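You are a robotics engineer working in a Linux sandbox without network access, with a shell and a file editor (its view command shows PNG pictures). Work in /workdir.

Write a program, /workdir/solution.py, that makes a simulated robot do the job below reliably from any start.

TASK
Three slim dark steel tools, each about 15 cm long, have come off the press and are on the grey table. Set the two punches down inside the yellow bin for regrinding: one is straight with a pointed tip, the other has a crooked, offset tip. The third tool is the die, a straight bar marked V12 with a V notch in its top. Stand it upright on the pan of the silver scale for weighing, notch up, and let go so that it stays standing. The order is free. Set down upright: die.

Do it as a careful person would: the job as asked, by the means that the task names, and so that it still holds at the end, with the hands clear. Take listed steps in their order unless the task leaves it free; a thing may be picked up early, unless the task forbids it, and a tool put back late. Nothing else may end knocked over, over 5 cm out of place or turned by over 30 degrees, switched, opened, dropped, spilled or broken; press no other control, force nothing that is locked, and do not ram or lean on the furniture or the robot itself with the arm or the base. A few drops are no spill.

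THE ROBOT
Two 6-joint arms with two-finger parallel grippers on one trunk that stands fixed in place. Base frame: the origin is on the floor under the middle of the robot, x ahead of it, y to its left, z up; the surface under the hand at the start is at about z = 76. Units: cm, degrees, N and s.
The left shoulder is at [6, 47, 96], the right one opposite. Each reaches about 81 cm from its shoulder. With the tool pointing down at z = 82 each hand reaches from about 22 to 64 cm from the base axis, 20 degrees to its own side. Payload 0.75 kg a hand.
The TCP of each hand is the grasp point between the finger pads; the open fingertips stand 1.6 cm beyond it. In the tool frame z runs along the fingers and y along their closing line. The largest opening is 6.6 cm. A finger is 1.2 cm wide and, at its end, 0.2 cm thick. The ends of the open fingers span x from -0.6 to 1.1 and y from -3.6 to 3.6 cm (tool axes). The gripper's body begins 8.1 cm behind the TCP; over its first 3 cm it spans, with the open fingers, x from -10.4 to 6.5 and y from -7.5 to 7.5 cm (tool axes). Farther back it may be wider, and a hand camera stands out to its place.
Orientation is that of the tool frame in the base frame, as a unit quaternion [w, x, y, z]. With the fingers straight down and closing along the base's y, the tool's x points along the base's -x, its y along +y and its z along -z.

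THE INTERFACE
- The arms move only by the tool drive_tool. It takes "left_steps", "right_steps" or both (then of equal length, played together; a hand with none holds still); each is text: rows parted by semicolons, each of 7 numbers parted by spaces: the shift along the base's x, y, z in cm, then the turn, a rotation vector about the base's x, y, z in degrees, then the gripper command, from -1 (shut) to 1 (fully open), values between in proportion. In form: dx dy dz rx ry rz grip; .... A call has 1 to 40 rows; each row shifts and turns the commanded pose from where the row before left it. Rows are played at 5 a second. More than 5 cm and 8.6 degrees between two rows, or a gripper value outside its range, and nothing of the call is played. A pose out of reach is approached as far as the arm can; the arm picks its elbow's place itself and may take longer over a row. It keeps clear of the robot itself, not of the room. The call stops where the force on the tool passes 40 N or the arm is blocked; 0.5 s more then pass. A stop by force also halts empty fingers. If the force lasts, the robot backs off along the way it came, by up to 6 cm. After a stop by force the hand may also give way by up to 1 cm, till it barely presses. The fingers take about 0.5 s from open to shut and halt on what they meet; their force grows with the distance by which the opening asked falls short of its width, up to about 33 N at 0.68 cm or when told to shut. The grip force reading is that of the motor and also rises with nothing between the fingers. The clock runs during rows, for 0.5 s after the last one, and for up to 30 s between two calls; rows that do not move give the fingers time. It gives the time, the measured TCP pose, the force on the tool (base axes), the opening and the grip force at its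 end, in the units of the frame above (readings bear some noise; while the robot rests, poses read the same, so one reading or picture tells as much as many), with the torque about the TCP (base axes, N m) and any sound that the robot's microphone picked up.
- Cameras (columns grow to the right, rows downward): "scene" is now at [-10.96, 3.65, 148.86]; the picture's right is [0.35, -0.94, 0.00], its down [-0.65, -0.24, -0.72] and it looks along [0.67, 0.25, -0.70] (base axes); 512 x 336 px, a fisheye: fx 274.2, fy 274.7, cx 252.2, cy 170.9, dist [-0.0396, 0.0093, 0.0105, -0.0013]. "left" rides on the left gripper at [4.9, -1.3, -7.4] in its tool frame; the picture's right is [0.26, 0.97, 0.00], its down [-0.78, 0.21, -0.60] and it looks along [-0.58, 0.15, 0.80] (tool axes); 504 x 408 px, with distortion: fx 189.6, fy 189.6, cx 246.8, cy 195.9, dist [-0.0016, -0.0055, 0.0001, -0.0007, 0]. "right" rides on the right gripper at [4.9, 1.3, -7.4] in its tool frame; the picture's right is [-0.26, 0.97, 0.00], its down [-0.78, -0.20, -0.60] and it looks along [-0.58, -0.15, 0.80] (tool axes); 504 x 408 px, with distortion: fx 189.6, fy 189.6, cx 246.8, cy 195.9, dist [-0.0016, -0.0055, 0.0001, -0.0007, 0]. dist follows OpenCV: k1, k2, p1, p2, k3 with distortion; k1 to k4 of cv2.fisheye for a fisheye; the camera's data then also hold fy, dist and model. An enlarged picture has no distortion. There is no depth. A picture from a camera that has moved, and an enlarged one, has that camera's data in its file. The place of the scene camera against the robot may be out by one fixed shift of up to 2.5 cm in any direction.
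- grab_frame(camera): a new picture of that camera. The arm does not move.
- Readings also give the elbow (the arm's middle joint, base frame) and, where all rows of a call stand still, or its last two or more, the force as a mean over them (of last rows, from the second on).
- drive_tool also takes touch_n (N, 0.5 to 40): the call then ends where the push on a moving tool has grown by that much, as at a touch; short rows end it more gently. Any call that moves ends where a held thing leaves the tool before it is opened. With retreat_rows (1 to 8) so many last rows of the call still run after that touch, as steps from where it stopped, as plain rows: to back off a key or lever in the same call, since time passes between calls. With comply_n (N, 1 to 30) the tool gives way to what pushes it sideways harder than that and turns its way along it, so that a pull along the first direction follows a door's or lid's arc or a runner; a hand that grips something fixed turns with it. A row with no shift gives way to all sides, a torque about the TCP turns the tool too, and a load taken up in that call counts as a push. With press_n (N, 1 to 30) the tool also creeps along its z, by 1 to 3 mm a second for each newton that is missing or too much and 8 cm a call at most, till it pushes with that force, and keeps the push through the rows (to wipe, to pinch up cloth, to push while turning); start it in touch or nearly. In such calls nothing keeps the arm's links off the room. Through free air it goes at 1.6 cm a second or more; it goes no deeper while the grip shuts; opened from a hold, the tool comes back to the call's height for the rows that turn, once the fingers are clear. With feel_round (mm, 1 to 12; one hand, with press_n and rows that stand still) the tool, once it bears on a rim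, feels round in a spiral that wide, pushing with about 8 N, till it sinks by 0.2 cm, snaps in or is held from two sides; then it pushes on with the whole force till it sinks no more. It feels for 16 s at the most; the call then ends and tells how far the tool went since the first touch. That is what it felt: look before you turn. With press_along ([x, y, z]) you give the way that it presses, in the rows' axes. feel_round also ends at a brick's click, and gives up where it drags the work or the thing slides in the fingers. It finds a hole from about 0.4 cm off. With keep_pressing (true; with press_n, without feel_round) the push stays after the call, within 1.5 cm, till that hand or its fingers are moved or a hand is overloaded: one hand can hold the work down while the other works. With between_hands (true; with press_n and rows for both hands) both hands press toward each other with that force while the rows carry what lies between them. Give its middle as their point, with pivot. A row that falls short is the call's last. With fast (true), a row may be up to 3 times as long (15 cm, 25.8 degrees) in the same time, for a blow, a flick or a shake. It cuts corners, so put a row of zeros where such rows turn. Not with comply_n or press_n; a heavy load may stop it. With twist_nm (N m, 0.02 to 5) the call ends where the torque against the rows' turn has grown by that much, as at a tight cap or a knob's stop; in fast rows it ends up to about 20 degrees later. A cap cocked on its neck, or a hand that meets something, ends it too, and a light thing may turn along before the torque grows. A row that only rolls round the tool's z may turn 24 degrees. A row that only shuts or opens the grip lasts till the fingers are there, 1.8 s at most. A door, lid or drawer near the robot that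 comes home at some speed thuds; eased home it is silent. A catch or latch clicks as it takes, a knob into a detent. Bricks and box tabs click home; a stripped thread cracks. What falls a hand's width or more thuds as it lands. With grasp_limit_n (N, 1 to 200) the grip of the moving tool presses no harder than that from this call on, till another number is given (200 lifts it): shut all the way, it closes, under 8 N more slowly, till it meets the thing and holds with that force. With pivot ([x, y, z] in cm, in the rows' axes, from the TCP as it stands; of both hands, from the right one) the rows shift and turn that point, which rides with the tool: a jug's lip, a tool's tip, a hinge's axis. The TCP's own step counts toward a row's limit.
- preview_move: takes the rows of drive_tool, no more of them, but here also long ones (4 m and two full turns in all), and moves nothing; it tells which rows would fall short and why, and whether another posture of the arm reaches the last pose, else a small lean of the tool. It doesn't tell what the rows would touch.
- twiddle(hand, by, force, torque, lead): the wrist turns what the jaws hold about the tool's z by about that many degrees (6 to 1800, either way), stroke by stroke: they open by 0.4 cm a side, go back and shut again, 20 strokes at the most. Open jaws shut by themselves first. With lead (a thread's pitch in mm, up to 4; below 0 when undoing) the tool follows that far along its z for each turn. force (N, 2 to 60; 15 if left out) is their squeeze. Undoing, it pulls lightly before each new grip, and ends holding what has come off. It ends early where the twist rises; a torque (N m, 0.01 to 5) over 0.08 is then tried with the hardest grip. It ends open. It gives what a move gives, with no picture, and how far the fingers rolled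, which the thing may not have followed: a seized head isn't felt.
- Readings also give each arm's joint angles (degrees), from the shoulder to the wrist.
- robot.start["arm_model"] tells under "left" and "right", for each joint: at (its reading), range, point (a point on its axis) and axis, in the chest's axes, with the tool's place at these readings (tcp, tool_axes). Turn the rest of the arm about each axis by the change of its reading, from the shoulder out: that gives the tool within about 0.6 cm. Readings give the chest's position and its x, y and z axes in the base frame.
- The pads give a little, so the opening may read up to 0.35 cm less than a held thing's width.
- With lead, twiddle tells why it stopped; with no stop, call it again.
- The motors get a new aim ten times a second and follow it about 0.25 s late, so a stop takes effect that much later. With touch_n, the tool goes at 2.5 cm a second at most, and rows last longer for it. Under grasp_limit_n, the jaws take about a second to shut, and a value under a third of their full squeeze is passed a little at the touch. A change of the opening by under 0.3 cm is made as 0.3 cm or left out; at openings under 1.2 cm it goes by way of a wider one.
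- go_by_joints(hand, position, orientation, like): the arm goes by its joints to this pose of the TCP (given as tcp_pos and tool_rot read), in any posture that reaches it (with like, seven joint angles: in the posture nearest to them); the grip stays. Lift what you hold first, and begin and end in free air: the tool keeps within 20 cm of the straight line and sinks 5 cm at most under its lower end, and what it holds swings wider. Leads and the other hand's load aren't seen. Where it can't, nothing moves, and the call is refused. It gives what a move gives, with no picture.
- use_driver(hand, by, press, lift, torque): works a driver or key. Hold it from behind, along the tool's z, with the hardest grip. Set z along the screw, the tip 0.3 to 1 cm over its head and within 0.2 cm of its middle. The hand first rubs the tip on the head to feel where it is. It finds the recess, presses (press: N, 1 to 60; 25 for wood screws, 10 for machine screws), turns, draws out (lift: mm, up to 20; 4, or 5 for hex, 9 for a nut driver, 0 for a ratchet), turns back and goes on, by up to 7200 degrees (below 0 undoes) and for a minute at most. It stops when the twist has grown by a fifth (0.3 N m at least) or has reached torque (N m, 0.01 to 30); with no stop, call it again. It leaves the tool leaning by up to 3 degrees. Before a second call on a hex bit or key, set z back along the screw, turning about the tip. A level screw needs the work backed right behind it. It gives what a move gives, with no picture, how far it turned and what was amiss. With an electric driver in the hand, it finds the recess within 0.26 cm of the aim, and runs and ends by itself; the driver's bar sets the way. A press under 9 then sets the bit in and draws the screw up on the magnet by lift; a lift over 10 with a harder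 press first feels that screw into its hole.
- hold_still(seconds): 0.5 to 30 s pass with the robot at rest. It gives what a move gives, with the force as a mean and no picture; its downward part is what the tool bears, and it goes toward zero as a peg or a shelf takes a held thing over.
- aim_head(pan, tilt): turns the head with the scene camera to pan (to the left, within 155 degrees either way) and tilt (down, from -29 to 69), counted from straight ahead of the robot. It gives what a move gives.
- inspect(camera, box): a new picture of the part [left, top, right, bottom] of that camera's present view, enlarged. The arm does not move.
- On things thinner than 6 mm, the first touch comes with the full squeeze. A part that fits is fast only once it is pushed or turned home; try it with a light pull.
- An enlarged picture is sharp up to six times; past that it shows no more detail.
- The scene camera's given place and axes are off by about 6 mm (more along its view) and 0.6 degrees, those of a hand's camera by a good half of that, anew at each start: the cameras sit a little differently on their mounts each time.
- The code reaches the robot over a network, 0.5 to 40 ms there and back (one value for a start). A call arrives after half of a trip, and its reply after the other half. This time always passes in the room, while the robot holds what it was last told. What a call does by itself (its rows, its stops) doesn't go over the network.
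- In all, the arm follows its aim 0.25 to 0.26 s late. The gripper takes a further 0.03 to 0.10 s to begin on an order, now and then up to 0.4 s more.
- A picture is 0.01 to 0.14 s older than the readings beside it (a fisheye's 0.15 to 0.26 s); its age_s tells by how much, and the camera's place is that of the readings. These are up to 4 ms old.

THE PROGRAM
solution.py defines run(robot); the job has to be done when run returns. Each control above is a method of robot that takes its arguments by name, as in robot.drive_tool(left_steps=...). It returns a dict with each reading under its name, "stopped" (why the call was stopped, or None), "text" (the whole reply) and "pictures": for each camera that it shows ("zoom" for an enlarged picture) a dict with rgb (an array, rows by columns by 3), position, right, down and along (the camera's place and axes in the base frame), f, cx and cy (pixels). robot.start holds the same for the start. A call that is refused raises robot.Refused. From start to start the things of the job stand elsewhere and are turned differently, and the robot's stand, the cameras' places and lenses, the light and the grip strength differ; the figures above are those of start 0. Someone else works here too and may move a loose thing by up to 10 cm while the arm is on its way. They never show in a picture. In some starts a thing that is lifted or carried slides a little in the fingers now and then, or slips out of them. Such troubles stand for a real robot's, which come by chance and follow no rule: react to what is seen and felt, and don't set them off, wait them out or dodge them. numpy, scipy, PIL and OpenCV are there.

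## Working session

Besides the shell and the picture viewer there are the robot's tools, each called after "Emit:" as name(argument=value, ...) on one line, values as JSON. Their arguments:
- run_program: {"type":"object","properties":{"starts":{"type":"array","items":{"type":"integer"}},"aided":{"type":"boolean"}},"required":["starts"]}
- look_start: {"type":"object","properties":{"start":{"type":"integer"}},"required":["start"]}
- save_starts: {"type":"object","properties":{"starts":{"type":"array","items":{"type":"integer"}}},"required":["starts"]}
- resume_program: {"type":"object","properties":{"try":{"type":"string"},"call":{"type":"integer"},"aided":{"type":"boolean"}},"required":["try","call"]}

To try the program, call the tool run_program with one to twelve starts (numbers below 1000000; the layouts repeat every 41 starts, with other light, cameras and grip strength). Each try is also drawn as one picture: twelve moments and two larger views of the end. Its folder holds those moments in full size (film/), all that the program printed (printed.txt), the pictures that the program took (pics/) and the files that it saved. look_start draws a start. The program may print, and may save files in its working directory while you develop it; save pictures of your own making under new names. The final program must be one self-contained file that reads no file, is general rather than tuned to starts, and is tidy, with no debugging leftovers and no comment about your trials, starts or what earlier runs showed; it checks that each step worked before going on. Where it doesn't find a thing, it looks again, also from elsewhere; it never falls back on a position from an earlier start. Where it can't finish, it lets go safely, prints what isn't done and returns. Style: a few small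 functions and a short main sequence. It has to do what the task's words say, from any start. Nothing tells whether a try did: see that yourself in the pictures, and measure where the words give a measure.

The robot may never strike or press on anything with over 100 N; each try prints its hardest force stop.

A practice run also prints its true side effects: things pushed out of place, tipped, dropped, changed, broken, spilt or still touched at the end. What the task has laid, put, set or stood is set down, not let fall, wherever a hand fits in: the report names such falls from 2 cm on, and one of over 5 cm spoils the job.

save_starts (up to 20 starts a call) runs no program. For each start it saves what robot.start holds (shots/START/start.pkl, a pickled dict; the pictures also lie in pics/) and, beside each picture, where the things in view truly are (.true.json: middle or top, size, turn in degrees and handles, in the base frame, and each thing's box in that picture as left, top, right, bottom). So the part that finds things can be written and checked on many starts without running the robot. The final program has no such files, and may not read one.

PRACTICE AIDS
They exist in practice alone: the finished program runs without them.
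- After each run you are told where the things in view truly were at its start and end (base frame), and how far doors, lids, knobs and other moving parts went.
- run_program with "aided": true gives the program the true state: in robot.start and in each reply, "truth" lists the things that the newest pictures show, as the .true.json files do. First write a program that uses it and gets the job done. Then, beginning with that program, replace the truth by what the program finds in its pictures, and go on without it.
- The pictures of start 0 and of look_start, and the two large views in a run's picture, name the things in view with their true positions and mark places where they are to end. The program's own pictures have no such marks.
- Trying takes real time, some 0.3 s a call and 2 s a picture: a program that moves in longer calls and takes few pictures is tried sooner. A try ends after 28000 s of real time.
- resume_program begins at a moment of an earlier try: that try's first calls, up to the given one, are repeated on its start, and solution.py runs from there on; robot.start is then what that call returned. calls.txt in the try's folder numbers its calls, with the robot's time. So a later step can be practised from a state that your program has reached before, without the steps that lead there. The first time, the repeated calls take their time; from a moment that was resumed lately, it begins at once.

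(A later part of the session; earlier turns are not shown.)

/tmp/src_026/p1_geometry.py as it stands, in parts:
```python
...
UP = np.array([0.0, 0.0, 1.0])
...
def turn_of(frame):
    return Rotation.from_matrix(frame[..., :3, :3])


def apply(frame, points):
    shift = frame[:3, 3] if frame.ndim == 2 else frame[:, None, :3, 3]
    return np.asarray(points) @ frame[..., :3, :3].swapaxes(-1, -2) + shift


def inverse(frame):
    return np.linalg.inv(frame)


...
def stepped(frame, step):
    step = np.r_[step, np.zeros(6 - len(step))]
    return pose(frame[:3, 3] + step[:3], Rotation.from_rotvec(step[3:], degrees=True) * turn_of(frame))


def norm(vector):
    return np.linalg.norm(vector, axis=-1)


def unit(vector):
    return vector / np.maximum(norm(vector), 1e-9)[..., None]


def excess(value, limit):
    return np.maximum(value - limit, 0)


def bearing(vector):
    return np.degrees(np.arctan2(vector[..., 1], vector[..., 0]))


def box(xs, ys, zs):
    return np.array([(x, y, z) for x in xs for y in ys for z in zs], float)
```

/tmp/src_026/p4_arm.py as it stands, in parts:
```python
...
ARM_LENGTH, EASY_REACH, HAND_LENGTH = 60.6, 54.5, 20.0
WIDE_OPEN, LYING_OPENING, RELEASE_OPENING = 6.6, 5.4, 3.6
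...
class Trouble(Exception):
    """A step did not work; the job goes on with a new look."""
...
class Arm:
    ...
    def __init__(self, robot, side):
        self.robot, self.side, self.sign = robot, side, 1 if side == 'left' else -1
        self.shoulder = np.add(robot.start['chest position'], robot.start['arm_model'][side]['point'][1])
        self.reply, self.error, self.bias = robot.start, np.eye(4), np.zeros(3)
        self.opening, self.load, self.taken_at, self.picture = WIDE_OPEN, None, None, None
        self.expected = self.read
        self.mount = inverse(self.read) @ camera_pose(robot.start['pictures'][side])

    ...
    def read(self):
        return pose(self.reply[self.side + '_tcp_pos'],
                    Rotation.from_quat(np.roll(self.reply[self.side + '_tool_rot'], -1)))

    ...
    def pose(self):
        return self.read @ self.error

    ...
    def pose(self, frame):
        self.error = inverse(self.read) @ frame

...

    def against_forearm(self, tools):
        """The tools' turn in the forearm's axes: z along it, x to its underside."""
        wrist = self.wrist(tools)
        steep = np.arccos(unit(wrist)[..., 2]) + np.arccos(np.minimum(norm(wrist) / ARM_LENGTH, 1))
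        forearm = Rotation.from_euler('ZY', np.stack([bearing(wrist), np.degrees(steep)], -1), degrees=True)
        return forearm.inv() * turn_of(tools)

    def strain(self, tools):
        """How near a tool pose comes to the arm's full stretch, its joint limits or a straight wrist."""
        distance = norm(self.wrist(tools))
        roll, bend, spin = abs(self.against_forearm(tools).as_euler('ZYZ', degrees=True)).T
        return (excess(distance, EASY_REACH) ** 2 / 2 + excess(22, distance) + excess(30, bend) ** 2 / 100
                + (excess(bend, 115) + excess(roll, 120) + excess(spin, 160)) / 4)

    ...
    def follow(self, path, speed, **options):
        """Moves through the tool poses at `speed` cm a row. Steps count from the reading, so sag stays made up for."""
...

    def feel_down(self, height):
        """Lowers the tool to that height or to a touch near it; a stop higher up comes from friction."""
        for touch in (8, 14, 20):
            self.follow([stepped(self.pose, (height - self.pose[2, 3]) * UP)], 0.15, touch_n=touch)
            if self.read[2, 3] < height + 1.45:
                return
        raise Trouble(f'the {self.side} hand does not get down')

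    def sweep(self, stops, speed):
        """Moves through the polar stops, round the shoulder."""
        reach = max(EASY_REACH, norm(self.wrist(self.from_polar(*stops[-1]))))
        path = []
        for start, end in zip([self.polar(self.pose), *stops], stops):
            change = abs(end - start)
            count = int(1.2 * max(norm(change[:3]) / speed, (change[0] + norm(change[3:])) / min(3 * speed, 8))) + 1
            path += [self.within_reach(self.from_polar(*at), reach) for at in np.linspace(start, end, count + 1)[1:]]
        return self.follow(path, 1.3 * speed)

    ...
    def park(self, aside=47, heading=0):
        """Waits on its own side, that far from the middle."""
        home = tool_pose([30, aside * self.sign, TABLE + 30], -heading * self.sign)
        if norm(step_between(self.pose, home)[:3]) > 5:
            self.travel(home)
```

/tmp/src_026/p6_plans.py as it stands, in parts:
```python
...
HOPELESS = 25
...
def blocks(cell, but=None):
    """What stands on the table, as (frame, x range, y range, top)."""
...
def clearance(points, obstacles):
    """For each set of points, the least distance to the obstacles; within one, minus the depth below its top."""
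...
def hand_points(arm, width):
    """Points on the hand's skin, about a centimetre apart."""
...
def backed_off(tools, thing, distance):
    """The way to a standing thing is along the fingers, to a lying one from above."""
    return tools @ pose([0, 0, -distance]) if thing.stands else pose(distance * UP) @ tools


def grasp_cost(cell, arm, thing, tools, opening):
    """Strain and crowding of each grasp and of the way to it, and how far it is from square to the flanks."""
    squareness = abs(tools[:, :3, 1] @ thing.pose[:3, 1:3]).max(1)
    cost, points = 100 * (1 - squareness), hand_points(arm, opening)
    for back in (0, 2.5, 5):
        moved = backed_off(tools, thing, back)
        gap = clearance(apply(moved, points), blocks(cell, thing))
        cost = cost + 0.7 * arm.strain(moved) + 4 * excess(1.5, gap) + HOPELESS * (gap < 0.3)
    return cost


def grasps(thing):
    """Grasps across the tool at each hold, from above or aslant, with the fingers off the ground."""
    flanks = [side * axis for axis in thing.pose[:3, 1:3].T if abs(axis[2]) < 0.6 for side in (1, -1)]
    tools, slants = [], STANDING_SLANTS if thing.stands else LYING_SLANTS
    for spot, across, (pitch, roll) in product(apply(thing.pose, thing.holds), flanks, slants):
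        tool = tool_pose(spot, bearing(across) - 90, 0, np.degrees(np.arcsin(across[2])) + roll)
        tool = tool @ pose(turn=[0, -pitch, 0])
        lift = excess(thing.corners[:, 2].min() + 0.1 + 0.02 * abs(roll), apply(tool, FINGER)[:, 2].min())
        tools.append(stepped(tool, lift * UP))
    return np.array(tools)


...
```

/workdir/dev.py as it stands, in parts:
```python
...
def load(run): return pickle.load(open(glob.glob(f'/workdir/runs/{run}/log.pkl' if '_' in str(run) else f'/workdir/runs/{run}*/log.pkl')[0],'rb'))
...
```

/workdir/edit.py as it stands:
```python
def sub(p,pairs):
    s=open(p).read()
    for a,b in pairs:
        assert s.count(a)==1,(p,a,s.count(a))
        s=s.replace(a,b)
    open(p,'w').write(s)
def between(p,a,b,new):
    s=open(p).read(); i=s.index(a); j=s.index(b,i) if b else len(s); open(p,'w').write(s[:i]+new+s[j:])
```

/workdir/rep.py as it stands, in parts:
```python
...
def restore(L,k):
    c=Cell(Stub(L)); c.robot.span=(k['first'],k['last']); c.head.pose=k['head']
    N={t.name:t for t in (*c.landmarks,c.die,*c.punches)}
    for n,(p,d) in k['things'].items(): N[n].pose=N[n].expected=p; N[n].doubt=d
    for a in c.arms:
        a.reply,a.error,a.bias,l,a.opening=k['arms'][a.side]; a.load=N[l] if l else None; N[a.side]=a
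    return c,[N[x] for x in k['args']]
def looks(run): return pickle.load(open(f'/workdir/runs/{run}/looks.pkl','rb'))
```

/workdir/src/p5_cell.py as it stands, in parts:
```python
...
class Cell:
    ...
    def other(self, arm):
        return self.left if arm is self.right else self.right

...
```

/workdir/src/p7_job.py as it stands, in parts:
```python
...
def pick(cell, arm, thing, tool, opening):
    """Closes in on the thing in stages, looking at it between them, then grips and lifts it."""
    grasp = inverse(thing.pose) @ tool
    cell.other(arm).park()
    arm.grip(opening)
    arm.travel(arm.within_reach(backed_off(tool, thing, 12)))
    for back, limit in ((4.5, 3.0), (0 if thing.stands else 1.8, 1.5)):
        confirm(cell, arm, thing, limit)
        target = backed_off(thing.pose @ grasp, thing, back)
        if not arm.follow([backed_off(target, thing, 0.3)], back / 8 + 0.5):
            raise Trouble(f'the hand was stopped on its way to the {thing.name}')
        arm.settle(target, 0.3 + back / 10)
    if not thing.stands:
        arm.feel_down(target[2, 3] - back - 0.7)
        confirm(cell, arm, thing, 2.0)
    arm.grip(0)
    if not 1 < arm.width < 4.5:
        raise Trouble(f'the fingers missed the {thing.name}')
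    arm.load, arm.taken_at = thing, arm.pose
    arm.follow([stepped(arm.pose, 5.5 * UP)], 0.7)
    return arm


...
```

```bash
cd /workdir; export OMP_NUM_THREADS=1 OPENBLAS_NUM_THREADS=1; cp -r src /tmp/src_030b; python3 - <<'E'
from edit import *
between('src/p4_arm.py','    def against_forearm','    def strain',
'''    def forearm(self, tools):
        """The forearm's axes at these tool poses: z along it, x to its underside."""
        wrist = self.wrist(tools)
        steep = np.arccos(unit(wrist)[..., 2]) + np.arccos(np.minimum(norm(wrist) / ARM_LENGTH, 1))
        return Rotation.from_euler('ZY', np.stack([bearing(wrist), np.degrees(steep)], -1), degrees=True)

    def against_forearm(self, tools):
        return self.forearm(tools).inv() * turn_of(tools)

''')
between('src/p4_arm.py','    def feel_down','    def sweep',
'''    def feel_down(self, height):
        """Lowers the tool to a touch at about that height; a stop higher up may come from friction."""
        for touch, slack in ((8, 0.75), (14, 0.85), (20, 0.95), (30, 1.05)):
            self.follow([stepped(self.pose, (height - 0.7 - self.pose[2, 3]) * UP)], 0.15, touch_n=touch)
            if self.read[2, 3] < height + slack:
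                return
        raise Trouble(f'the {self.side} hand does not get down')

''')
sub('src/p7_job.py',[("arm.feel_down(target[2, 3] - back - 0.7)","arm.feel_down(target[2, 3] - back)"),
("""    grasp = inverse(thing.pose) @ tool
    cell.other(arm).park()
""","""    grasp = inverse(thing.pose) @ tool
    arm.misses.append(tool)
    cell.other(arm).park()
"""),
("    arm.load, arm.taken_at = thing, arm.pose\n","    arm.load, arm.taken_at, arm.misses = thing, arm.pose, []\n")])
sub('src/p4_arm.py',[("self.opening, self.load, self.taken_at, self.picture = WIDE_OPEN, None, None, None","self.opening, self.load, self.taken_at, self.misses, self.picture = WIDE_OPEN, None, None, [], None")])
between('src/p6_plans.py','def grasp_cost','def grasps',
'''def grasp_cost(cell, arm, thing, tools, opening):
    """Strain and crowding of each grasp and the way to it, its skew to the flanks, and its likeness to failed ones."""
    squareness, obstacles = abs(tools[:, :3, 1] @ thing.pose[:3, 1:3]).max(1), blocks(cell, thing)
    forearms = apply(pose(arm.wrist(tools) + arm.shoulder, arm.forearm(tools)), box((0,), (0,), np.arange(-20, 1, 0.8)))
    cost = 100 * (1 - squareness) + 4 * excess(7, clearance(forearms, obstacles))
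    for missed in arm.misses:
        cost += 2 * (norm(arm.wrist(tools) - arm.wrist(missed)) < 5)
    for back in (0, 2.5, 5):
        moved = backed_off(tools, thing, back)
        gap = clearance(apply(moved, hand_points(arm, opening)), obstacles)
        cost += 0.7 * arm.strain(moved) + 4 * excess(1.5, gap) + HOPELESS * (gap < 0.3)
    return cost


''')
E
cat > t53.py <<'E'
from rep import *
import os
for run in [r for r in sorted(os.listdir('runs')) if r[:3] in ('023','024','025','026','030')]:
    L=load(run)
    for k in looks(run):
        if k['name']!='look_at': continue
        c,a=restore(L,k); t,arm=a
        if t.stands or arm.pose[2,3]>83.5: continue
        T=arm.pose.copy(); T[2,3]=77.8; T=T[None]
        f=apply(pose(arm.wrist(T) + arm.shoulder, arm.forearm(T)), box((0,), (0,), np.arange(-20, 1, 0.8)))
        g=clearance(f,blocks(c,t))[0]
        if g<9: print(run,k['last'],arm.side,t.name,'%.1f'%g)
E
python3 t53.py | head -40; cat t44.py
```

```text
023_start83 155 right offset punch 8.7
023_start84 153 left offset punch 7.5
023_start84 160 left offset punch 7.2
024_start96 151 left offset punch 7.1
024_start96 157 left offset punch 7.3
024_start97 151 left offset punch 7.4
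024_start97 157 left offset punch 7.3
025_start111 166 left offset punch 7.7
025_start111 182 left offset punch 7.6
025_start111 188 left offset punch 7.9
025_start116 157 left offset punch 5.6
025_start116 163 left offset punch 6.3
026_start102 108 left straight punch 8.2
026_start102 114 left straight punch 8.1
026_start111 152 left offset punch 8.4
026_start111 160 left offset punch 8.2
026_start111 196 left offset punch 7.6
026_start111 202 left offset punch 7.7
026_start135 157 left offset punch 8.1
026_start135 163 left offset punch 8.0
026_start152 230 left offset punch 7.7
026_start152 239 left offset punch 7.8
030_start118 151 left offset punch 3.0
030_start118 157 left offset punch 3.1
030_start118 190 left offset punch 4.5
030_start118 201 left offset punch 4.7
030_start119 151 left offset punch 6.4
030_start119 167 left offset punch 6.3
030_start119 183 left offset punch 6.3
030_start119 199 left offset punch 6.3
030_start119 215 left offset punch 6.3
030_start119 233 left offset punch 6.5
030_start119 250 left offset punch 6.3
030_start119 266 left offset punch 6.5
030_start119 275 left offset punch 6.5
030_start120 152 left offset punch 8.7
030_start120 158 left offset punch 8.9
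030_start152 193 left offset punch 7.6
030_start152 199 left offset punch 8.0
030_start167 145 left offset punch 7.6
import dev
from rep import *
import sys,glob,os
runs=sorted(os.path.basename(p) for pat in sys.argv[1:] for p in glob.glob('/workdir/runs/'+pat))
for run in runs:
    K=looks(run); L=load(run); seen=set()
    for k in K:
        if k['name']!='look_at' or 'punch' not in k['args'][0] or k['args'][0] in seen: continue
        seen.add(k['args'][0]); cell,a=restore(L,k); punch=a[0]
        dev.pick=lambda c,arm,p,t,o:(arm,t)
        t0=time.process_time(); arm,t=dev.take_punch(cell,punch); dt=time.process_time()-t0
        held=inverse(t)@punch.pose; pl=plan_laying(cell,arm,punch,held); pad=apply(inverse(held),PAD); long=-np.sign(pad[0])*held[:3,0]
        print(run[9:].ljust(3),punch.name[:3],arm.side[0],'a%4.0f p%4.1f cost %4.1f mid %.1f %2.0fs'%(np.degrees(np.arctan2(long[0],long[2])),pad[0],pl[0],(pl[1]@pl[3])[2,3]-76,dt),end=' | ' if len(seen)==1 else '\n',flush=True)
```

```bash
cd /workdir; python3 - <<'E'
from edit import *
sub('src/p6_plans.py',[("""    forearms = apply(pose(arm.wrist(tools) + arm.shoulder, arm.forearm(tools)), box((0,), (0,), np.arange(-20, 1, 0.8)))
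    cost = 100 * (1 - squareness) + 4 * excess(7, clearance(forearms, obstacles))
""","""    forearms = apply(pose(arm.wrist(tools) + arm.shoulder, arm.forearm(tools)), np.linspace(0, -20 * UP, 26))
    cost = 100 * (1 - squareness) + 4 * excess(6.5, clearance(forearms, obstacles))
""")])
E
./mk.sh dev; awk 'length>120' src/*.py
```

```text
(no output)
```

Emit:
run_program(starts=[197,119,118,123,125,126,128,129,130,131,132,133])

```text
start 197: the program ran to its end; ended at 346 s after 275 calls; force stops 1, the hardest at 40 N; side effects: none; picture: runs/031_start197/film.png
truly, at the start (base frame, cm): straight punch middle [36.0, 36.0, 76.7], turned -90.0 degrees; parts bin middle [32.1, 14.7, 82.2], turned 179.0 degrees; offset punch middle [31.5, -9.0, 76.7], turned -171.0 degrees; bending die middle [44.1, -20.4, 83.5], turned 65.0 degrees; parts scale pan top [64.8, -10.0, 77.8], turned -90.0 degrees; parts scale tare button middle [54.4, -15.5, 77.9], slid to -0.0 (shut 0.0, open 0.2); bend key middle [54.5, -30.0, 84.3], slid to -0.0 (shut 0.0, open 0.5); gauge slider middle [70.7, 19.6, 92.0], slid to 0.0 (shut 0.0, open 9.8); belt run key middle [54.5, -37.0, 84.3], slid to -0.0 (shut 0.0, open 0.5)
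truly, at the end (base frame, cm): straight punch middle [31.8, 16.7, 77.1], turned -86.0 degrees; parts bin middle [32.1, 14.7, 82.2], turned 179.0 degrees; offset punch middle [37.1, 14.2, 77.1], turned 1.0 degrees; bending die middle [65.2, -7.8, 85.3], turned 120.0 degrees; parts scale pan top [64.8, -10.0, 77.8], turned -90.0 degrees; belt run key middle [54.5, -37.0, 84.3], slid to -0.0 (shut 0.0, open 0.5); microfibre cloth middle [35.7, -44.2, 76.3], its own corners [[24.8, -32.9, 76.3], [24.3, -54.4, 76.4], [45.9, -55.0, 76.3], [46.4, -33.6, 76.4]], 100% lying open; belt stop key middle [54.5, -44.0, 84.3], slid to -0.0 (shut 0.0, open 0.5); parts scale tare button middle [54.4, -15.5, 77.9], slid to -0.0 (shut 0.0, open 0.2); control switch middle [63.2, -30.0, 84.7], turned to 45.0 degrees (shut -45.0, open 45.0); counter reset key middle [54.5, -51.0, 84.3], slid to -0.0 (shut 0.0, open 0.5); gauge slider middle [70.7, 19.6, 92.0], slid to 0.0 (shut 0.0, open 9.8); regrip switch middle [63.2, -47.0, 84.7], turned to -45.0 degrees (shut -45.0, open 45.0)
truly, parts that move: parts scale tare button slides from 0 (shut) to 2 (open) mm: -0 at the start, -0 to -0 on the way, -0 at the end; bend key slides from 0 (shut) to 5 (open) mm: -0 at the start, -0 to -0 on the way, -0 at the end; gauge slider slides from 0 (shut) to 98 (open) mm: 0 at the start, 0 to 0 on the way, 0 at the end; belt run key slides from 0 (shut) to 5 (open) mm: -0 at the start, -0 to -0 on the way, -0 at the end; control switch turns from -45 (shut) to 45 (open) degrees: 45 at the start, 45 to 45 on the way, 45 at the end; angle dial turns from -50 (shut) to 50 (open) degrees: -50 at the start, -50 to -50 on the way, -50 at the end; regrip switch turns from -45 (shut) to 45 (open) degrees: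 -45 at the start, -45 to -45 on the way, -45 at the end; belt stop key slides from 0 (shut) to 5 (open) mm: -0 at the start, -0 to -0 on the way, -0 at the end
the die left the fingers
the straight punch left the fingers

start 119: the program ran to its end; ended at 241 s after 200 calls; force stops 0; side effects: none; picture: runs/031_start119/film.png
truly, at the start (base frame, cm): straight punch middle [36.0, 31.0, 76.7], turned -90.0 degrees; parts bin middle [38.5, 9.4, 82.2], turned 58.0 degrees; offset punch middle [31.5, -14.0, 76.7], turned -171.0 degrees; bending die middle [39.0, -11.4, 83.5], turned 146.0 degrees; parts scale pan top [64.8, -15.0, 77.8], turned -90.0 degrees; parts scale tare button middle [54.4, -20.5, 77.9], slid to -0.0 (shut 0.0, open 0.2); bend key middle [54.5, -35.0, 84.3], slid to -0.0 (shut 0.0, open 0.5)
truly, at the end (base frame, cm): straight punch middle [38.4, 10.2, 77.1], turned 83.0 degrees; parts bin middle [38.5, 9.4, 82.2], turned 58.0 degrees; offset punch middle [39.2, 6.4, 78.2], turned -115.0 degrees; bending die middle [66.0, -13.7, 85.3], turned -138.0 degrees; parts scale pan top [64.8, -15.0, 77.8], turned -90.0 degrees; bend key middle [54.5, -35.0, 84.3], slid to -0.0 (shut 0.0, open 0.5); belt run key middle [54.5, -42.0, 84.3], slid to -0.0 (shut 0.0, open 0.5); parts scale tare button middle [54.4, -20.5, 77.9], slid to -0.0 (shut 0.0, open 0.2); microfibre cloth middle [35.7, -49.2, 76.3], its own corners [[24.8, -37.9, 76.3], [24.3, -59.4, 76.4], [45.9, -60.0, 76.3], [46.5, -38.6, 76.4]], 100% lying open; belt stop key middle [54.5, -49.0, 84.3], slid to -0.0 (shut 0.0, open 0.5); angle bracket middle [56.8, 42.0, 78.7], turned -87.0 degrees; angle dial middle [63.2, -43.5, 84.7], turned to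 -50.0 degrees (shut -50.0, open 50.0); gauge slider middle [70.7, 14.7, 92.0], slid to 0.0 (shut 0.0, open 9.8); parts scale middle [63.0, -15.0, 76.9], turned -90.0 degrees; sanding block middle [65.0, 30.5, 77.5], turned -2.0 degrees
truly, parts that move: parts scale tare button slides from 0 (shut) to 2 (open) mm: -0 at the start, -0 to -0 on the way, -0 at the end; bend key slides from 0 (shut) to 5 (open) mm: -0 at the start, -0 to -0 on the way, -0 at the end; belt run key slides from 0 (shut) to 5 (open) mm: -0 at the start, -0 to -0 on the way, -0 at the end; control switch turns from -45 (shut) to 45 (open) degrees: 45 at the start, 45 to 45 on the way, 45 at the end; angle dial turns from -50 (shut) to 50 (open) degrees: -50 at the start, -50 to -50 on the way, -50 at the end; gauge slider slides from 0 (shut) to 98 (open) mm: 0 at the start, 0 to 0 on the way, 0 at the end; belt stop key slides from 0 (shut) to 5 (open) mm: -0 at the start, -0 to -0 on the way, -0 at the end; counter reset key slides from 0 (shut) to 5 (open) mm: -0 at the start, -0 to -0 on the way, -0 at the end

start 118: the program ran to its end; ended at 259 s after 201 calls; force stops 0; side effects: none; picture: runs/031_start118/film.png
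truly, at the start (base frame, cm): straight punch middle [41.0, 31.0, 76.7], turned -90.0 degrees; parts bin middle [37.8, 13.9, 82.2], turned -91.0 degrees; offset punch middle [36.5, -14.0, 76.7], turned -171.0 degrees; bending die middle [39.8, -28.2, 83.5], turned -91.0 degrees; parts scale pan top [69.8, -15.0, 77.8], turned -90.0 degrees; parts scale tare button middle [59.4, -20.5, 77.9], slid to -0.0 (shut 0.0, open 0.2)
truly, at the end (base frame, cm): straight punch middle [38.3, 14.1, 77.1], turned 122.0 degrees; parts bin middle [37.8, 13.9, 82.2], turned -91.0 degrees; offset punch middle [35.4, 14.6, 78.6], turned -58.0 degrees; bending die middle [67.1, -16.1, 85.3], turned -60.0 degrees; parts scale pan top [69.8, -15.0, 77.8], turned -90.0 degrees; microfibre cloth middle [40.7, -49.2, 76.3], its own corners [[29.8, -37.9, 76.3], [29.3, -59.4, 76.4], [50.9, -60.0, 76.3], [51.4, -38.6, 76.4]], 100% lying open; belt run key middle [59.5, -42.0, 84.3], slid to -0.0 (shut 0.0, open 0.5); parts scale tare button middle [59.4, -20.5, 77.9], slid to -0.0 (shut 0.0, open 0.2); belt stop key middle [59.5, -49.0, 84.3], slid to -0.0 (shut 0.0, open 0.5); control switch middle [68.2, -35.0, 84.7], turned to 45.0 degrees (shut -45.0, open 45.0)
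truly, parts that move: parts scale tare button slides from 0 (shut) to 2 (open) mm: -0 at the start, -0 to -0 on the way, -0 at the end; bend key slides from 0 (shut) to 5 (open) mm: -0 at the start, -0 to -0 on the way, -0 at the end; control switch turns from -45 (shut) to 45 (open) degrees: 45 at the start, 45 to 45 on the way, 45 at the end; belt stop key slides from 0 (shut) to 5 (open) mm: -0 at the start, -0 to -0 on the way, -0 at the end; belt run key slides from 0 (shut) to 5 (open) mm: -0 at the start, -0 to -0 on the way, -0 at the end; counter reset key slides from 0 (shut) to 5 (open) mm: -0 at the start, -0 to -0 on the way, -0 at the end; angle dial turns from -50 (shut) to 50 (open) degrees: -50 at the start, -50 to -50 on the way, -50 at the end; back gauge switch turns from -45 (shut) to 45 (open) degrees: -45 at the start, -45 to -45 on the way, -45 at the end

start 123: the program ran to its end; ended at 285 s after 217 calls; force stops 0; side effects: none; picture: runs/031_start123/film.png
truly, at the start (base frame, cm): straight punch middle [41.0, 31.0, 76.7], turned -90.0 degrees; parts bin middle [37.7, 6.4, 82.2], turned -114.0 degrees; offset punch middle [36.5, -14.0, 76.7], turned -171.0 degrees; bending die middle [46.1, -24.6, 83.5], turned 140.0 degrees; parts scale pan top [69.8, -15.0, 77.8], turned -90.0 degrees; bend key middle [59.5, -35.0, 84.3], slid to -0.0 (shut 0.0, open 0.5); parts scale tare button middle [59.4, -20.5, 77.9], slid to -0.0 (shut 0.0, open 0.2); belt run key middle [59.5, -42.0, 84.3], slid to -0.0 (shut 0.0, open 0.5)
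truly, at the end (base frame, cm): straight punch middle [39.8, 6.9, 77.1], turned 38.0 degrees; parts bin middle [37.3, 6.7, 82.2], turned -114.0 degrees; offset punch middle [34.8, 10.4, 78.2], turned 93.0 degrees; bending die middle [66.7, -15.7, 85.3], turned 120.0 degrees; parts scale pan top [69.8, -15.0, 77.8], turned -90.0 degrees; bend key middle [59.5, -35.0, 84.3], slid to -0.0 (shut 0.0, open 0.5); microfibre cloth middle [40.7, -49.2, 76.3], its own corners [[29.8, -37.9, 76.3], [29.3, -59.4, 76.4], [50.9, -60.0, 76.3], [51.5, -38.6, 76.4]], 100% lying open; belt run key middle [59.5, -42.0, 84.3], slid to -0.0 (shut 0.0, open 0.5); belt stop key middle [59.5, -49.0, 84.3], slid to -0.0 (shut 0.0, open 0.5)
truly, parts that move: bend key slides from 0 (shut) to 5 (open) mm: -0 at the start, -0 to -0 on the way, -0 at the end; parts scale tare button slides from 0 (shut) to 2 (open) mm: -0 at the start, -0 to -0 on the way, -0 at the end; belt run key slides from 0 (shut) to 5 (open) mm: -0 at the start, -0 to -0 on the way, -0 at the end; control switch turns from -45 (shut) to 45 (open) degrees: 45 at the start, 45 to 45 on the way, 45 at the end; belt stop key slides from 0 (shut) to 5 (open) mm: -0 at the start, -0 to -0 on the way, -0 at the end; angle dial turns from -50 (shut) to 50 (open) degrees: -50 at the start, -50 to -50 on the way, -50 at the end; counter reset key slides from 0 (shut) to 5 (open) mm: -0 at the start, -0 to -0 on the way, -0 at the end; regrip switch turns from -45 (shut) to 45 (open) degrees: -45 at the start, -45 to -45 on the way, -45 at the end
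the straight punch has been moved

start 125: the program ran to its end; ended at 251 s after 196 calls; force stops 0; side effects: none; picture: runs/031_start125/film.png
truly, at the start (base frame, cm): straight punch middle [36.0, 31.0, 76.7], turned -90.0 degrees; parts bin middle [32.6, 8.6, 82.2], turned -106.0 degrees; offset punch middle [31.5, -14.0, 76.7], turned -171.0 degrees; bending die middle [39.7, -20.4, 83.5], turned -133.0 degrees; parts scale pan top [64.8, -15.0, 77.8], turned -90.0 degrees
truly, at the end (base frame, cm): straight punch middle [33.9, 7.7, 77.1], turned 109.0 degrees; parts bin middle [32.6, 8.6, 82.2], turned -106.0 degrees; offset punch middle [31.8, 7.9, 78.6], turned -84.0 degrees; bending die middle [67.7, -16.7, 85.3], turned 99.0 degrees; parts scale pan top [64.8, -15.0, 77.8], turned -90.0 degrees; belt run key middle [54.5, -42.0, 84.3], slid to -0.0 (shut 0.0, open 0.5); parts scale tare button middle [54.4, -20.5, 77.9], slid to -0.0 (shut 0.0, open 0.2); microfibre cloth middle [35.7, -49.2, 76.3], its own corners [[24.8, -37.9, 76.3], [24.3, -59.4, 76.4], [45.9, -60.0, 76.3], [46.4, -38.6, 76.4]], 100% lying open; belt stop key middle [54.5, -49.0, 84.3], slid to -0.0 (shut 0.0, open 0.5); control switch middle [63.2, -35.0, 84.7], turned to 45.0 degrees (shut -45.0, open 45.0); angle dial middle [63.2, -43.5, 84.7], turned to -50.0 degrees (shut -50.0, open 50.0); angle bracket middle [56.8, 42.0, 78.7], turned -87.0 degrees; gauge slider middle [70.7, 14.6, 92.0], slid to 0.0 (shut 0.0, open 9.8); counter reset key middle [54.5, -56.0, 84.3], slid to -0.0 (shut 0.0, open 0.5)
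truly, parts that move: bend key slides from 0 (shut) to 5 (open) mm: -0 at the start, -0 to -0 on the way, -0 at the end; parts scale tare button slides from 0 (shut) to 2 (open) mm: -0 at the start, -0 to -0 on the way, -0 at the end; control switch turns from -45 (shut) to 45 (open) degrees: 45 at the start, 45 to 45 on the way, 45 at the end; angle dial turns from -50 (shut) to 50 (open) degrees: -50 at the start, -50 to -50 on the way, -50 at the end; gauge slider slides from 0 (shut) to 98 (open) mm: 0 at the start, 0 to 0 on the way, 0 at the end; belt run key slides from 0 (shut) to 5 (open) mm: -0 at the start, -0 to -0 on the way, -0 at the end; belt stop key slides from 0 (shut) to 5 (open) mm: -0 at the start, -0 to -0 on the way, -0 at the end; regrip switch turns from -45 (shut) to 45 (open) degrees: -45 at the start, -45 to -45 on the way, -45 at the end

start 126: the program ran to its end; ended at 274 s after 211 calls; force stops 0; side effects: none; picture: runs/031_start126/film.png
truly, at the start (base frame, cm): straight punch middle [36.0, 31.0, 76.7], turned -90.0 degrees; parts bin middle [35.3, 8.6, 82.2], turned -96.0 degrees; offset punch middle [31.5, -14.0, 76.7], turned -171.0 degrees; bending die middle [39.3, -24.3, 83.5], turned 11.0 degrees; parts scale pan top [64.8, -15.0, 77.8], turned -90.0 degrees; parts scale tare button middle [54.4, -20.5, 77.9], slid to -0.0 (shut 0.0, open 0.2); bend key middle [54.5, -35.0, 84.3], slid to -0.0 (shut 0.0, open 0.5)
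truly, at the end (base frame, cm): straight punch middle [34.1, 8.8, 77.1], turned 66.0 degrees; parts bin middle [35.3, 8.6, 82.2], turned -96.0 degrees; offset punch middle [35.0, 4.5, 77.1], turned -115.0 degrees; bending die middle [66.0, -12.8, 85.3], turned -74.0 degrees; parts scale pan top [64.8, -15.0, 77.8], turned -90.0 degrees; bend key middle [54.5, -35.0, 84.3], slid to -0.0 (shut 0.0, open 0.5); belt run key middle [54.5, -42.0, 84.3], slid to -0.0 (shut 0.0, open 0.5); parts scale tare button middle [54.4, -20.5, 77.9], slid to -0.0 (shut 0.0, open 0.2); microfibre cloth middle [35.7, -49.2, 76.3], its own corners [[24.8, -37.9, 76.3], [24.3, -59.4, 76.4], [45.9, -60.0, 76.3], [46.4, -38.6, 76.4]], 100% lying open; belt stop key middle [54.5, -49.0, 84.3], slid to -0.0 (shut 0.0, open 0.5); control switch middle [63.2, -35.0, 84.7], turned to 45.0 degrees (shut -45.0, open 45.0); angle dial middle [63.2, -43.5, 84.7], turned to -50.0 degrees (shut -50.0, open 50.0); counter reset key middle [54.5, -56.0, 84.3], slid to -0.0 (shut 0.0, open 0.5); angle bracket middle [56.8, 42.0, 78.7], turned -87.0 degrees; parts scale middle [63.0, -15.0, 76.9], turned -90.0 degrees; gauge slider middle [70.7, 14.6, 92.0], slid to 0.0 (shut 0.0, open 9.8)
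truly, parts that move: parts scale tare button slides from 0 (shut) to 2 (open) mm: -0 at the start, -0 to -0 on the way, -0 at the end; bend key slides from 0 (shut) to 5 (open) mm: -0 at the start, -0 to -0 on the way, -0 at the end; belt stop key slides from 0 (shut) to 5 (open) mm: -0 at the start, -0 to -0 on the way, -0 at the end; control switch turns from -45 (shut) to 45 (open) degrees: 45 at the start, 45 to 45 on the way, 45 at the end; angle dial turns from -50 (shut) to 50 (open) degrees: -50 at the start, -50 to -50 on the way, -50 at the end; gauge slider slides from 0 (shut) to 98 (open) mm: 0 at the start, 0 to 0 on the way, 0 at the end; counter reset key slides from 0 (shut) to 5 (open) mm: -0 at the start, -0 to -0 on the way, -0 at the end; belt run key slides from 0 (shut) to 5 (open) mm: -0 at the start, -0 to -0 on the way, -0 at the end
the straight punch has been moved
the straight punch has been moved

start 128: the program ran to its end; ended at 254 s after 194 calls; force stops 0; side effects: none; picture: runs/031_start128/film.png
truly, at the start (base frame, cm): straight punch middle [36.0, 31.0, 76.7], turned -90.0 degrees; parts bin middle [35.1, 7.2, 82.2], turned -1.0 degrees; offset punch middle [31.5, -14.0, 76.7], turned -171.0 degrees; bending die middle [40.0, -13.6, 83.5], turned -28.0 degrees; parts scale pan top [64.8, -15.0, 77.8], turned -90.0 degrees; gauge slider middle [70.7, 14.7, 92.0], slid to 0.0 (shut 0.0, open 9.8); parts scale tare button middle [54.4, -20.5, 77.9], slid to -0.0 (shut 0.0, open 0.2)
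truly, at the end (base frame, cm): straight punch middle [36.0, 8.4, 77.1], turned 132.0 degrees; parts bin middle [35.1, 7.2, 82.2], turned -2.0 degrees; offset punch middle [31.8, 4.9, 77.1], turned -165.0 degrees; bending die middle [65.6, -15.5, 85.3], turned 40.0 degrees; parts scale pan top [64.8, -15.0, 77.8], turned -90.0 degrees; bend key middle [54.5, -35.0, 84.3], slid to -0.0 (shut 0.0, open 0.5); belt run key middle [54.5, -42.0, 84.3], slid to -0.0 (shut 0.0, open 0.5); parts scale tare button middle [54.4, -20.5, 77.9], slid to -0.0 (shut 0.0, open 0.2); microfibre cloth middle [35.7, -49.2, 76.3], its own corners [[24.8, -37.9, 76.3], [24.3, -59.4, 76.4], [45.9, -60.0, 76.3], [46.5, -38.6, 76.4]], 100% lying open; belt stop key middle [54.5, -49.0, 84.3], slid to -0.0 (shut 0.0, open 0.5); control switch middle [63.2, -35.0, 84.7], turned to 45.0 degrees (shut -45.0, open 45.0); angle bracket middle [56.8, 42.0, 78.7], turned -87.0 degrees; angle dial middle [63.2, -43.5, 84.7], turned to -50.0 degrees (shut -50.0, open 50.0); gauge slider middle [70.7, 14.7, 92.0], slid to 0.0 (shut 0.0, open 9.8)
truly, parts that move: gauge slider slides from 0 (shut) to 98 (open) mm: 0 at the start, 0 to 0 on the way, 0 at the end; parts scale tare button slides from 0 (shut) to 2 (open) mm: -0 at the start, -0 to -0 on the way, -0 at the end; bend key slides from 0 (shut) to 5 (open) mm: -0 at the start, -0 to -0 on the way, -0 at the end; control switch turns from -45 (shut) to 45 (open) degrees: 45 at the start, 45 to 45 on the way, 45 at the end; angle dial turns from -50 (shut) to 50 (open) degrees: -50 at the start, -50 to -50 on the way, -50 at the end; belt stop key slides from 0 (shut) to 5 (open) mm: -0 at the start, -0 to -0 on the way, -0 at the end; counter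 reset key slides from 0 (shut) to 5 (open) mm: -0 at the start, -0 to -0 on the way, -0 at the end; belt run key slides from 0 (shut) to 5 (open) mm: -0 at the start, -0 to -0 on the way, -0 at the end

start 129: the program ran to its end; ended at 299 s after 218 calls; force stops 0; side effects: none; picture: runs/031_start129/film.png
truly, at the start (base frame, cm): straight punch middle [36.0, 26.0, 76.7], turned -90.0 degrees; parts bin middle [33.7, 1.3, 82.2], turned 104.0 degrees; offset punch middle [31.5, -19.0, 76.7], turned -171.0 degrees; bending die middle [44.4, -23.7, 83.5], turned -20.0 degrees; parts scale pan top [64.8, -20.0, 77.8], turned -90.0 degrees; bend key middle [54.5, -40.0, 84.3], slid to -0.0 (shut 0.0, open 0.5); parts scale middle [63.0, -20.0, 76.9], turned -90.0 degrees; control switch middle [63.2, -40.0, 84.7], turned to 45.0 degrees (shut -45.0, open 45.0)
truly, at the end (base frame, cm): straight punch middle [32.9, 1.7, 77.1], turned 85.0 degrees; parts bin middle [33.7, 1.3, 82.2], turned 104.0 degrees; offset punch middle [32.9, 1.5, 78.6], turned -70.0 degrees; bending die middle [65.0, -17.9, 85.3], turned -74.0 degrees; parts scale pan top [64.8, -20.0, 77.8], turned -90.0 degrees; bend key middle [54.5, -40.0, 84.3], slid to -0.0 (shut 0.0, open 0.5); belt run key middle [54.5, -47.0, 84.3], slid to -0.0 (shut 0.0, open 0.5); microfibre cloth middle [35.7, -54.2, 76.3], its own corners [[24.8, -42.9, 76.3], [24.3, -64.4, 76.4], [45.9, -65.0, 76.3], [46.5, -43.6, 76.4]], 100% lying open; control switch middle [63.2, -40.0, 84.7], turned to 45.0 degrees (shut -45.0, open 45.0); angle bracket middle [56.8, 37.0, 78.7], turned -87.0 degrees; belt stop key middle [54.5, -54.0, 84.3], slid to -0.0 (shut 0.0, open 0.5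); parts scale middle [63.0, -20.0, 76.9], turned -90.0 degrees; sanding block middle [65.0, 25.5, 77.5], turned -2.0 degrees; gauge slider middle [70.7, 9.7, 92.0], slid to 0.0 (shut 0.0, open 9.8); angle dial middle [63.2, -48.5, 84.7], turned to -50.0 degrees (shut -50.0, open 50.0)
truly, parts that move: bend key slides from 0 (shut) to 5 (open) mm: -0 at the start, -0 to -0 on the way, -0 at the end; control switch turns from -45 (shut) to 45 (open) degrees: 45 at the start, 45 to 45 on the way, 45 at the end; angle dial turns from -50 (shut) to 50 (open) degrees: -50 at the start, -50 to -50 on the way, -50 at the end; parts scale tare button slides from 0 (shut) to 2 (open) mm: -0 at the start, -0 to -0 on the way, -0 at the end; belt run key slides from 0 (shut) to 5 (open) mm: -0 at the start, -0 to -0 on the way, -0 at the end; belt stop key slides from 0 (shut) to 5 (open) mm: -0 at the start, -0 to -0 on the way, -0 at the end; regrip switch turns from -45 (shut) to 45 (open) degrees: -45 at the start, -45 to -45 on the way, -45 at the end; back gauge switch turns from -45 (shut) to 45 (open) degrees: -45 at the start, -45 to -45 on the way, -45 at the end
the straight punch has been moved

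start 130: the program ran to its end; ended at 279 s after 207 calls; force stops 0; side effects: none; picture: runs/031_start130/film.png
truly, at the start (base frame, cm): straight punch middle [36.0, 31.0, 76.7], turned -90.0 degrees; parts bin middle [35.5, 6.9, 82.2], turned 111.0 degrees; offset punch middle [31.5, -14.0, 76.7], turned -171.0 degrees; bending die middle [36.6, -15.9, 83.5], turned 143.0 degrees; parts scale pan top [64.8, -15.0, 77.8], turned -90.0 degrees; parts scale tare button middle [54.4, -20.5, 77.9], slid to -0.0 (shut 0.0, open 0.2); bend key middle [54.5, -35.0, 84.3], slid to -0.0 (shut 0.0, open 0.5); belt run key middle [54.5, -42.0, 84.3], slid to -0.0 (shut 0.0, open 0.5); parts scale middle [63.0, -15.0, 76.9], turned -90.0 degrees; control switch middle [63.2, -35.0, 84.7], turned to 45.0 degrees (shut -45.0, open 45.0)
truly, at the end (base frame, cm): straight punch middle [37.2, 6.4, 77.1], turned 78.0 degrees; parts bin middle [35.5, 6.9, 82.2], turned 111.0 degrees; offset punch middle [35.3, 4.5, 78.5], turned -94.0 degrees; bending die middle [65.0, -14.8, 85.3], turned 39.0 degrees; parts scale pan top [64.8, -15.0, 77.8], turned -90.0 degrees; bend key middle [54.5, -35.0, 84.3], slid to -0.0 (shut 0.0, open 0.5); belt run key middle [54.5, -42.0, 84.3], slid to -0.0 (shut 0.0, open 0.5); microfibre cloth middle [35.7, -49.2, 76.3], its own corners [[24.8, -37.9, 76.3], [24.3, -59.4, 76.4], [45.9, -60.0, 76.3], [46.4, -38.6, 76.4]], 100% lying open; belt stop key middle [54.5, -49.0, 84.3], slid to -0.0 (shut 0.0, open 0.5); control switch middle [63.2, -35.0, 84.7], turned to 45.0 degrees (shut -45.0, open 45.0); angle bracket middle [56.8, 42.0, 78.7], turned -87.0 degrees; gauge slider middle [70.7, 14.6, 92.0],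 slid to 0.0 (shut 0.0, open 9.8); angle dial middle [63.2, -43.5, 84.7], turned to -50.0 degrees (shut -50.0, open 50.0)
truly, parts that move: parts scale tare button slides from 0 (shut) to 2 (open) mm: -0 at the start, -0 to -0 on the way, -0 at the end; bend key slides from 0 (shut) to 5 (open) mm: -0 at the start, -0 to -0 on the way, -0 at the end; belt run key slides from 0 (shut) to 5 (open) mm: -0 at the start, -0 to -0 on the way, -0 at the end; control switch turns from -45 (shut) to 45 (open) degrees: 45 at the start, 45 to 45 on the way, 45 at the end; angle dial turns from -50 (shut) to 50 (open) degrees: -50 at the start, -50 to -50 on the way, -50 at the end; gauge slider slides from 0 (shut) to 98 (open) mm: 0 at the start, 0 to 0 on the way, 0 at the end; belt stop key slides from 0 (shut) to 5 (open) mm: -0 at the start, -0 to -0 on the way, -0 at the end; counter reset key slides from 0 (shut) to 5 (open) mm: -0 at the start, -0 to -0 on the way, -0 at the end

start 131: the program ran to its end; ended at 275 s after 204 calls; force stops 0; side effects: none; picture: runs/031_start131/film.png
truly, at the start (base frame, cm): straight punch middle [36.0, 36.0, 76.7], turned -90.0 degrees; parts bin middle [32.3, 13.2, 82.2], turned -13.0 degrees; offset punch middle [31.5, -9.0, 76.7], turned -171.0 degrees; bending die middle [35.5, -22.5, 83.5], turned -100.0 degrees; parts scale pan top [64.8, -10.0, 77.8], turned -90.0 degrees; gauge slider middle [70.7, 19.6, 92.0], slid to 0.0 (shut 0.0, open 9.8); parts scale tare button middle [54.4, -15.5, 77.9], slid to -0.0 (shut 0.0, open 0.2); bend key middle [54.5, -30.0, 84.3], slid to -0.0 (shut 0.0, open 0.5); height gauge middle [65.8, 16.7, 85.8], turned -90.0 degrees; sanding block middle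 [65.0, 35.5, 77.5], turned -2.0 degrees
truly, at the end (base frame, cm): straight punch middle [32.6, 15.7, 77.1], turned 146.0 degrees; parts bin middle [32.3, 13.2, 82.2], turned -13.0 degrees; offset punch middle [36.0, 12.0, 77.1], turned -1.0 degrees; bending die middle [62.9, -9.7, 85.3], turned 111.0 degrees; parts scale pan top [64.8, -10.0, 77.8], turned -90.0 degrees; belt run key middle [54.5, -37.0, 84.3], slid to -0.0 (shut 0.0, open 0.5); microfibre cloth middle [35.7, -44.2, 76.3], its own corners [[24.8, -32.9, 76.3], [24.3, -54.4, 76.4], [45.9, -55.0, 76.3], [46.4, -33.6, 76.4]], 100% lying open; belt stop key middle [54.5, -44.0, 84.3], slid to -0.0 (shut 0.0, open 0.5); parts scale tare button middle [54.4, -15.5, 77.9], slid to -0.0 (shut 0.0, open 0.2); control switch middle [63.2, -30.0, 84.7], turned to 45.0 degrees (shut -45.0, open 45.0); counter reset key middle [54.5, -51.0, 84.3], slid to -0.0 (shut 0.0, open 0.5); angle dial middle [63.2, -38.5, 84.7], turned to -50.0 degrees (shut -50.0, open 50.0); gauge slider middle [70.7, 19.6, 92.0], slid to 0.0 (shut 0.0, open 9.8)
truly, parts that move: gauge slider slides from 0 (shut) to 98 (open) mm: 0 at the start, 0 to 0 on the way, 0 at the end; parts scale tare button slides from 0 (shut) to 2 (open) mm: -0 at the start, -0 to -0 on the way, -0 at the end; bend key slides from 0 (shut) to 5 (open) mm: -0 at the start, -0 to -0 on the way, -0 at the end; belt stop key slides from 0 (shut) to 5 (open) mm: -0 at the start, -0 to -0 on the way, -0 at the end; control switch turns from -45 (shut) to 45 (open) degrees: 45 at the start, 45 to 45 on the way, 45 at the end; angle dial turns from -50 (shut) to 50 (open) degrees: -50 at the start, -50 to -50 on the way, -50 at the end; belt run key slides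 from 0 (shut) to 5 (open) mm: -0 at the start, -0 to -0 on the way, -0 at the end; counter reset key slides from 0 (shut) to 5 (open) mm: -0 at the start, -0 to -0 on the way, -0 at the end

start 132: the program ran to its end; ended at 290 s after 221 calls; force stops 0; side effects: none; picture: runs/031_start132/film.png
truly, at the start (base frame, cm): straight punch middle [36.0, 31.0, 76.7], turned -90.0 degrees; parts bin middle [34.8, 5.2, 82.2], turned -96.0 degrees; offset punch middle [31.5, -14.0, 76.7], turned -171.0 degrees; bending die middle [45.6, -28.6, 83.5], turned -21.0 degrees; parts scale pan top [64.8, -15.0, 77.8], turned -90.0 degrees; parts scale tare button middle [54.4, -20.5, 77.9], slid to -0.0 (shut 0.0, open 0.2); bend key middle [54.5, -35.0, 84.3], slid to -0.0 (shut 0.0, open 0.5); belt run key middle [54.5, -42.0, 84.3], slid to -0.0 (shut 0.0, open 0.5); control switch middle [63.2, -35.0, 84.7], turned to 45.0 degrees (shut -45.0, open 45.0); parts scale middle [63.0, -15.0, 76.9], turned -90.0 degrees
truly, at the end (base frame, cm): straight punch middle [36.7, 2.8, 77.1], turned 67.0 degrees; parts bin middle [34.8, 5.2, 82.2], turned -96.0 degrees; offset punch middle [31.0, 2.9, 78.3], turned -125.0 degrees; bending die middle [66.7, -16.1, 85.3], turned 40.0 degrees; parts scale pan top [64.8, -15.0, 77.8], turned -90.0 degrees; bend key middle [54.5, -35.0, 84.3], slid to -0.0 (shut 0.0, open 0.5); belt run key middle [54.5, -42.0, 84.3], slid to -0.0 (shut 0.0, open 0.5); parts scale tare button middle [54.4, -20.5, 77.9], slid to -0.0 (shut 0.0, open 0.2); microfibre cloth middle [35.7, -49.2, 76.3], its own corners [[24.8, -37.9, 76.3], [24.3, -59.4, 76.4], [45.9, -60.0, 76.3], [46.5, -38.6, 76.4]], 100% lying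 open; belt stop key middle [54.5, -49.0, 84.3], slid to -0.0 (shut 0.0, open 0.5); control switch middle [63.2, -35.0, 84.7], turned to 45.0 degrees (shut -45.0, open 45.0); angle dial middle [63.2, -43.5, 84.7], turned to -50.0 degrees (shut -50.0, open 50.0); angle bracket middle [56.8, 42.0, 78.7], turned -87.0 degrees; gauge slider middle [70.7, 14.7, 92.0], slid to 0.0 (shut 0.0, open 9.8); counter reset key middle [54.5, -56.0, 84.3], slid to -0.0 (shut 0.0, open 0.5)
truly, parts that move: parts scale tare button slides from 0 (shut) to 2 (open) mm: -0 at the start, -0 to -0 on the way, -0 at the end; bend key slides from 0 (shut) to 5 (open) mm: -0 at the start, -0 to -0 on the way, -0 at the end; belt run key slides from 0 (shut) to 5 (open) mm: -0 at the start, -0 to -0 on the way, -0 at the end; control switch turns from -45 (shut) to 45 (open) degrees: 45 at the start, 45 to 45 on the way, 45 at the end; belt stop key slides from 0 (shut) to 5 (open) mm: -0 at the start, -0 to -0 on the way, -0 at the end; angle dial turns from -50 (shut) to 50 (open) degrees: -50 at the start, -50 to -50 on the way, -50 at the end; gauge slider slides from 0 (shut) to 98 (open) mm: 0 at the start, 0 to 0 on the way, 0 at the end; regrip switch turns from -45 (shut) to 45 (open) degrees: -45 at the start, -45 to -45 on the way, -45 at the end
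the offset punch has been moved

start 133: the program ran to its end; ended at 255 s after 202 calls; force stops 0; side effects: none; picture: runs/031_start133/film.png
truly, at the start (base frame, cm): straight punch middle [36.0, 31.0, 76.7], turned -90.0 degrees; parts bin middle [34.5, 13.1, 82.2], turned -88.0 degrees; offset punch middle [31.5, -14.0, 76.7], turned -171.0 degrees; bending die middle [42.3, -16.0, 83.5], turned 105.0 degrees; parts scale pan top [64.8, -15.0, 77.8], turned -90.0 degrees; bend key middle [54.5, -35.0, 84.3], slid to -0.0 (shut 0.0, open 0.5)
truly, at the end (base frame, cm): straight punch middle [32.9, 14.4, 77.1], turned 176.0 degrees; parts bin middle [34.5, 13.1, 82.2], turned -88.0 degrees; offset punch middle [36.0, 11.4, 77.1], turned 31.0 degrees; bending die middle [65.4, -15.5, 85.3], turned 132.0 degrees; parts scale pan top [64.8, -15.0, 77.8], turned -90.0 degrees; belt run key middle [54.5, -42.0, 84.3], slid to -0.0 (shut 0.0, open 0.5); parts scale tare button middle [54.4, -20.5, 77.9], slid to -0.0 (shut 0.0, open 0.2); microfibre cloth middle [35.7, -49.2, 76.3], its own corners [[24.8, -37.9, 76.3], [24.3, -59.4, 76.4], [45.9, -60.0, 76.3], [46.4, -38.6, 76.4]], 100% lying open; belt stop key middle [54.5, -49.0, 84.3], slid to -0.0 (shut 0.0, open 0.5); control switch middle [63.2, -35.0, 84.7], turned to 45.0 degrees (shut -45.0, open 45.0); angle dial middle [63.2, -43.5, 84.7], turned to -50.0 degrees (shut -50.0, open 50.0); gauge slider middle [70.7, 14.6, 92.0], slid to 0.0 (shut 0.0, open 9.8); angle bracket middle [56.8, 42.0, 78.7], turned -87.0 degrees
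truly, parts that move: bend key slides from 0 (shut) to 5 (open) mm: -0 at the start, -0 to -0 on the way, -0 at the end; belt stop key slides from 0 (shut) to 5 (open) mm: -0 at the start, -0 to -0 on the way, -0 at the end; control switch turns from -45 (shut) to 45 (open) degrees: 45 at the start, 45 to 45 on the way, 45 at the end; angle dial turns from -50 (shut) to 50 (open) degrees: -50 at the start, -50 to -50 on the way, -50 at the end; gauge slider slides from 0 (shut) to 98 (open) mm: 0 at the start, 0 to 0 on the way, 0 at the end; parts scale tare button slides from 0 (shut) to 2 (open) mm: -0 at the start, -0 to -0 on the way, -0 at the end; counter reset key slides from 0 (shut) to 5 (open) mm: -0 at the start, -0 to -0 on the way, -0 at the end; belt run key slides from 0 (shut) to 5 (open) mm: -0 at the start, -0 to -0 on the way, -0 at the end
```

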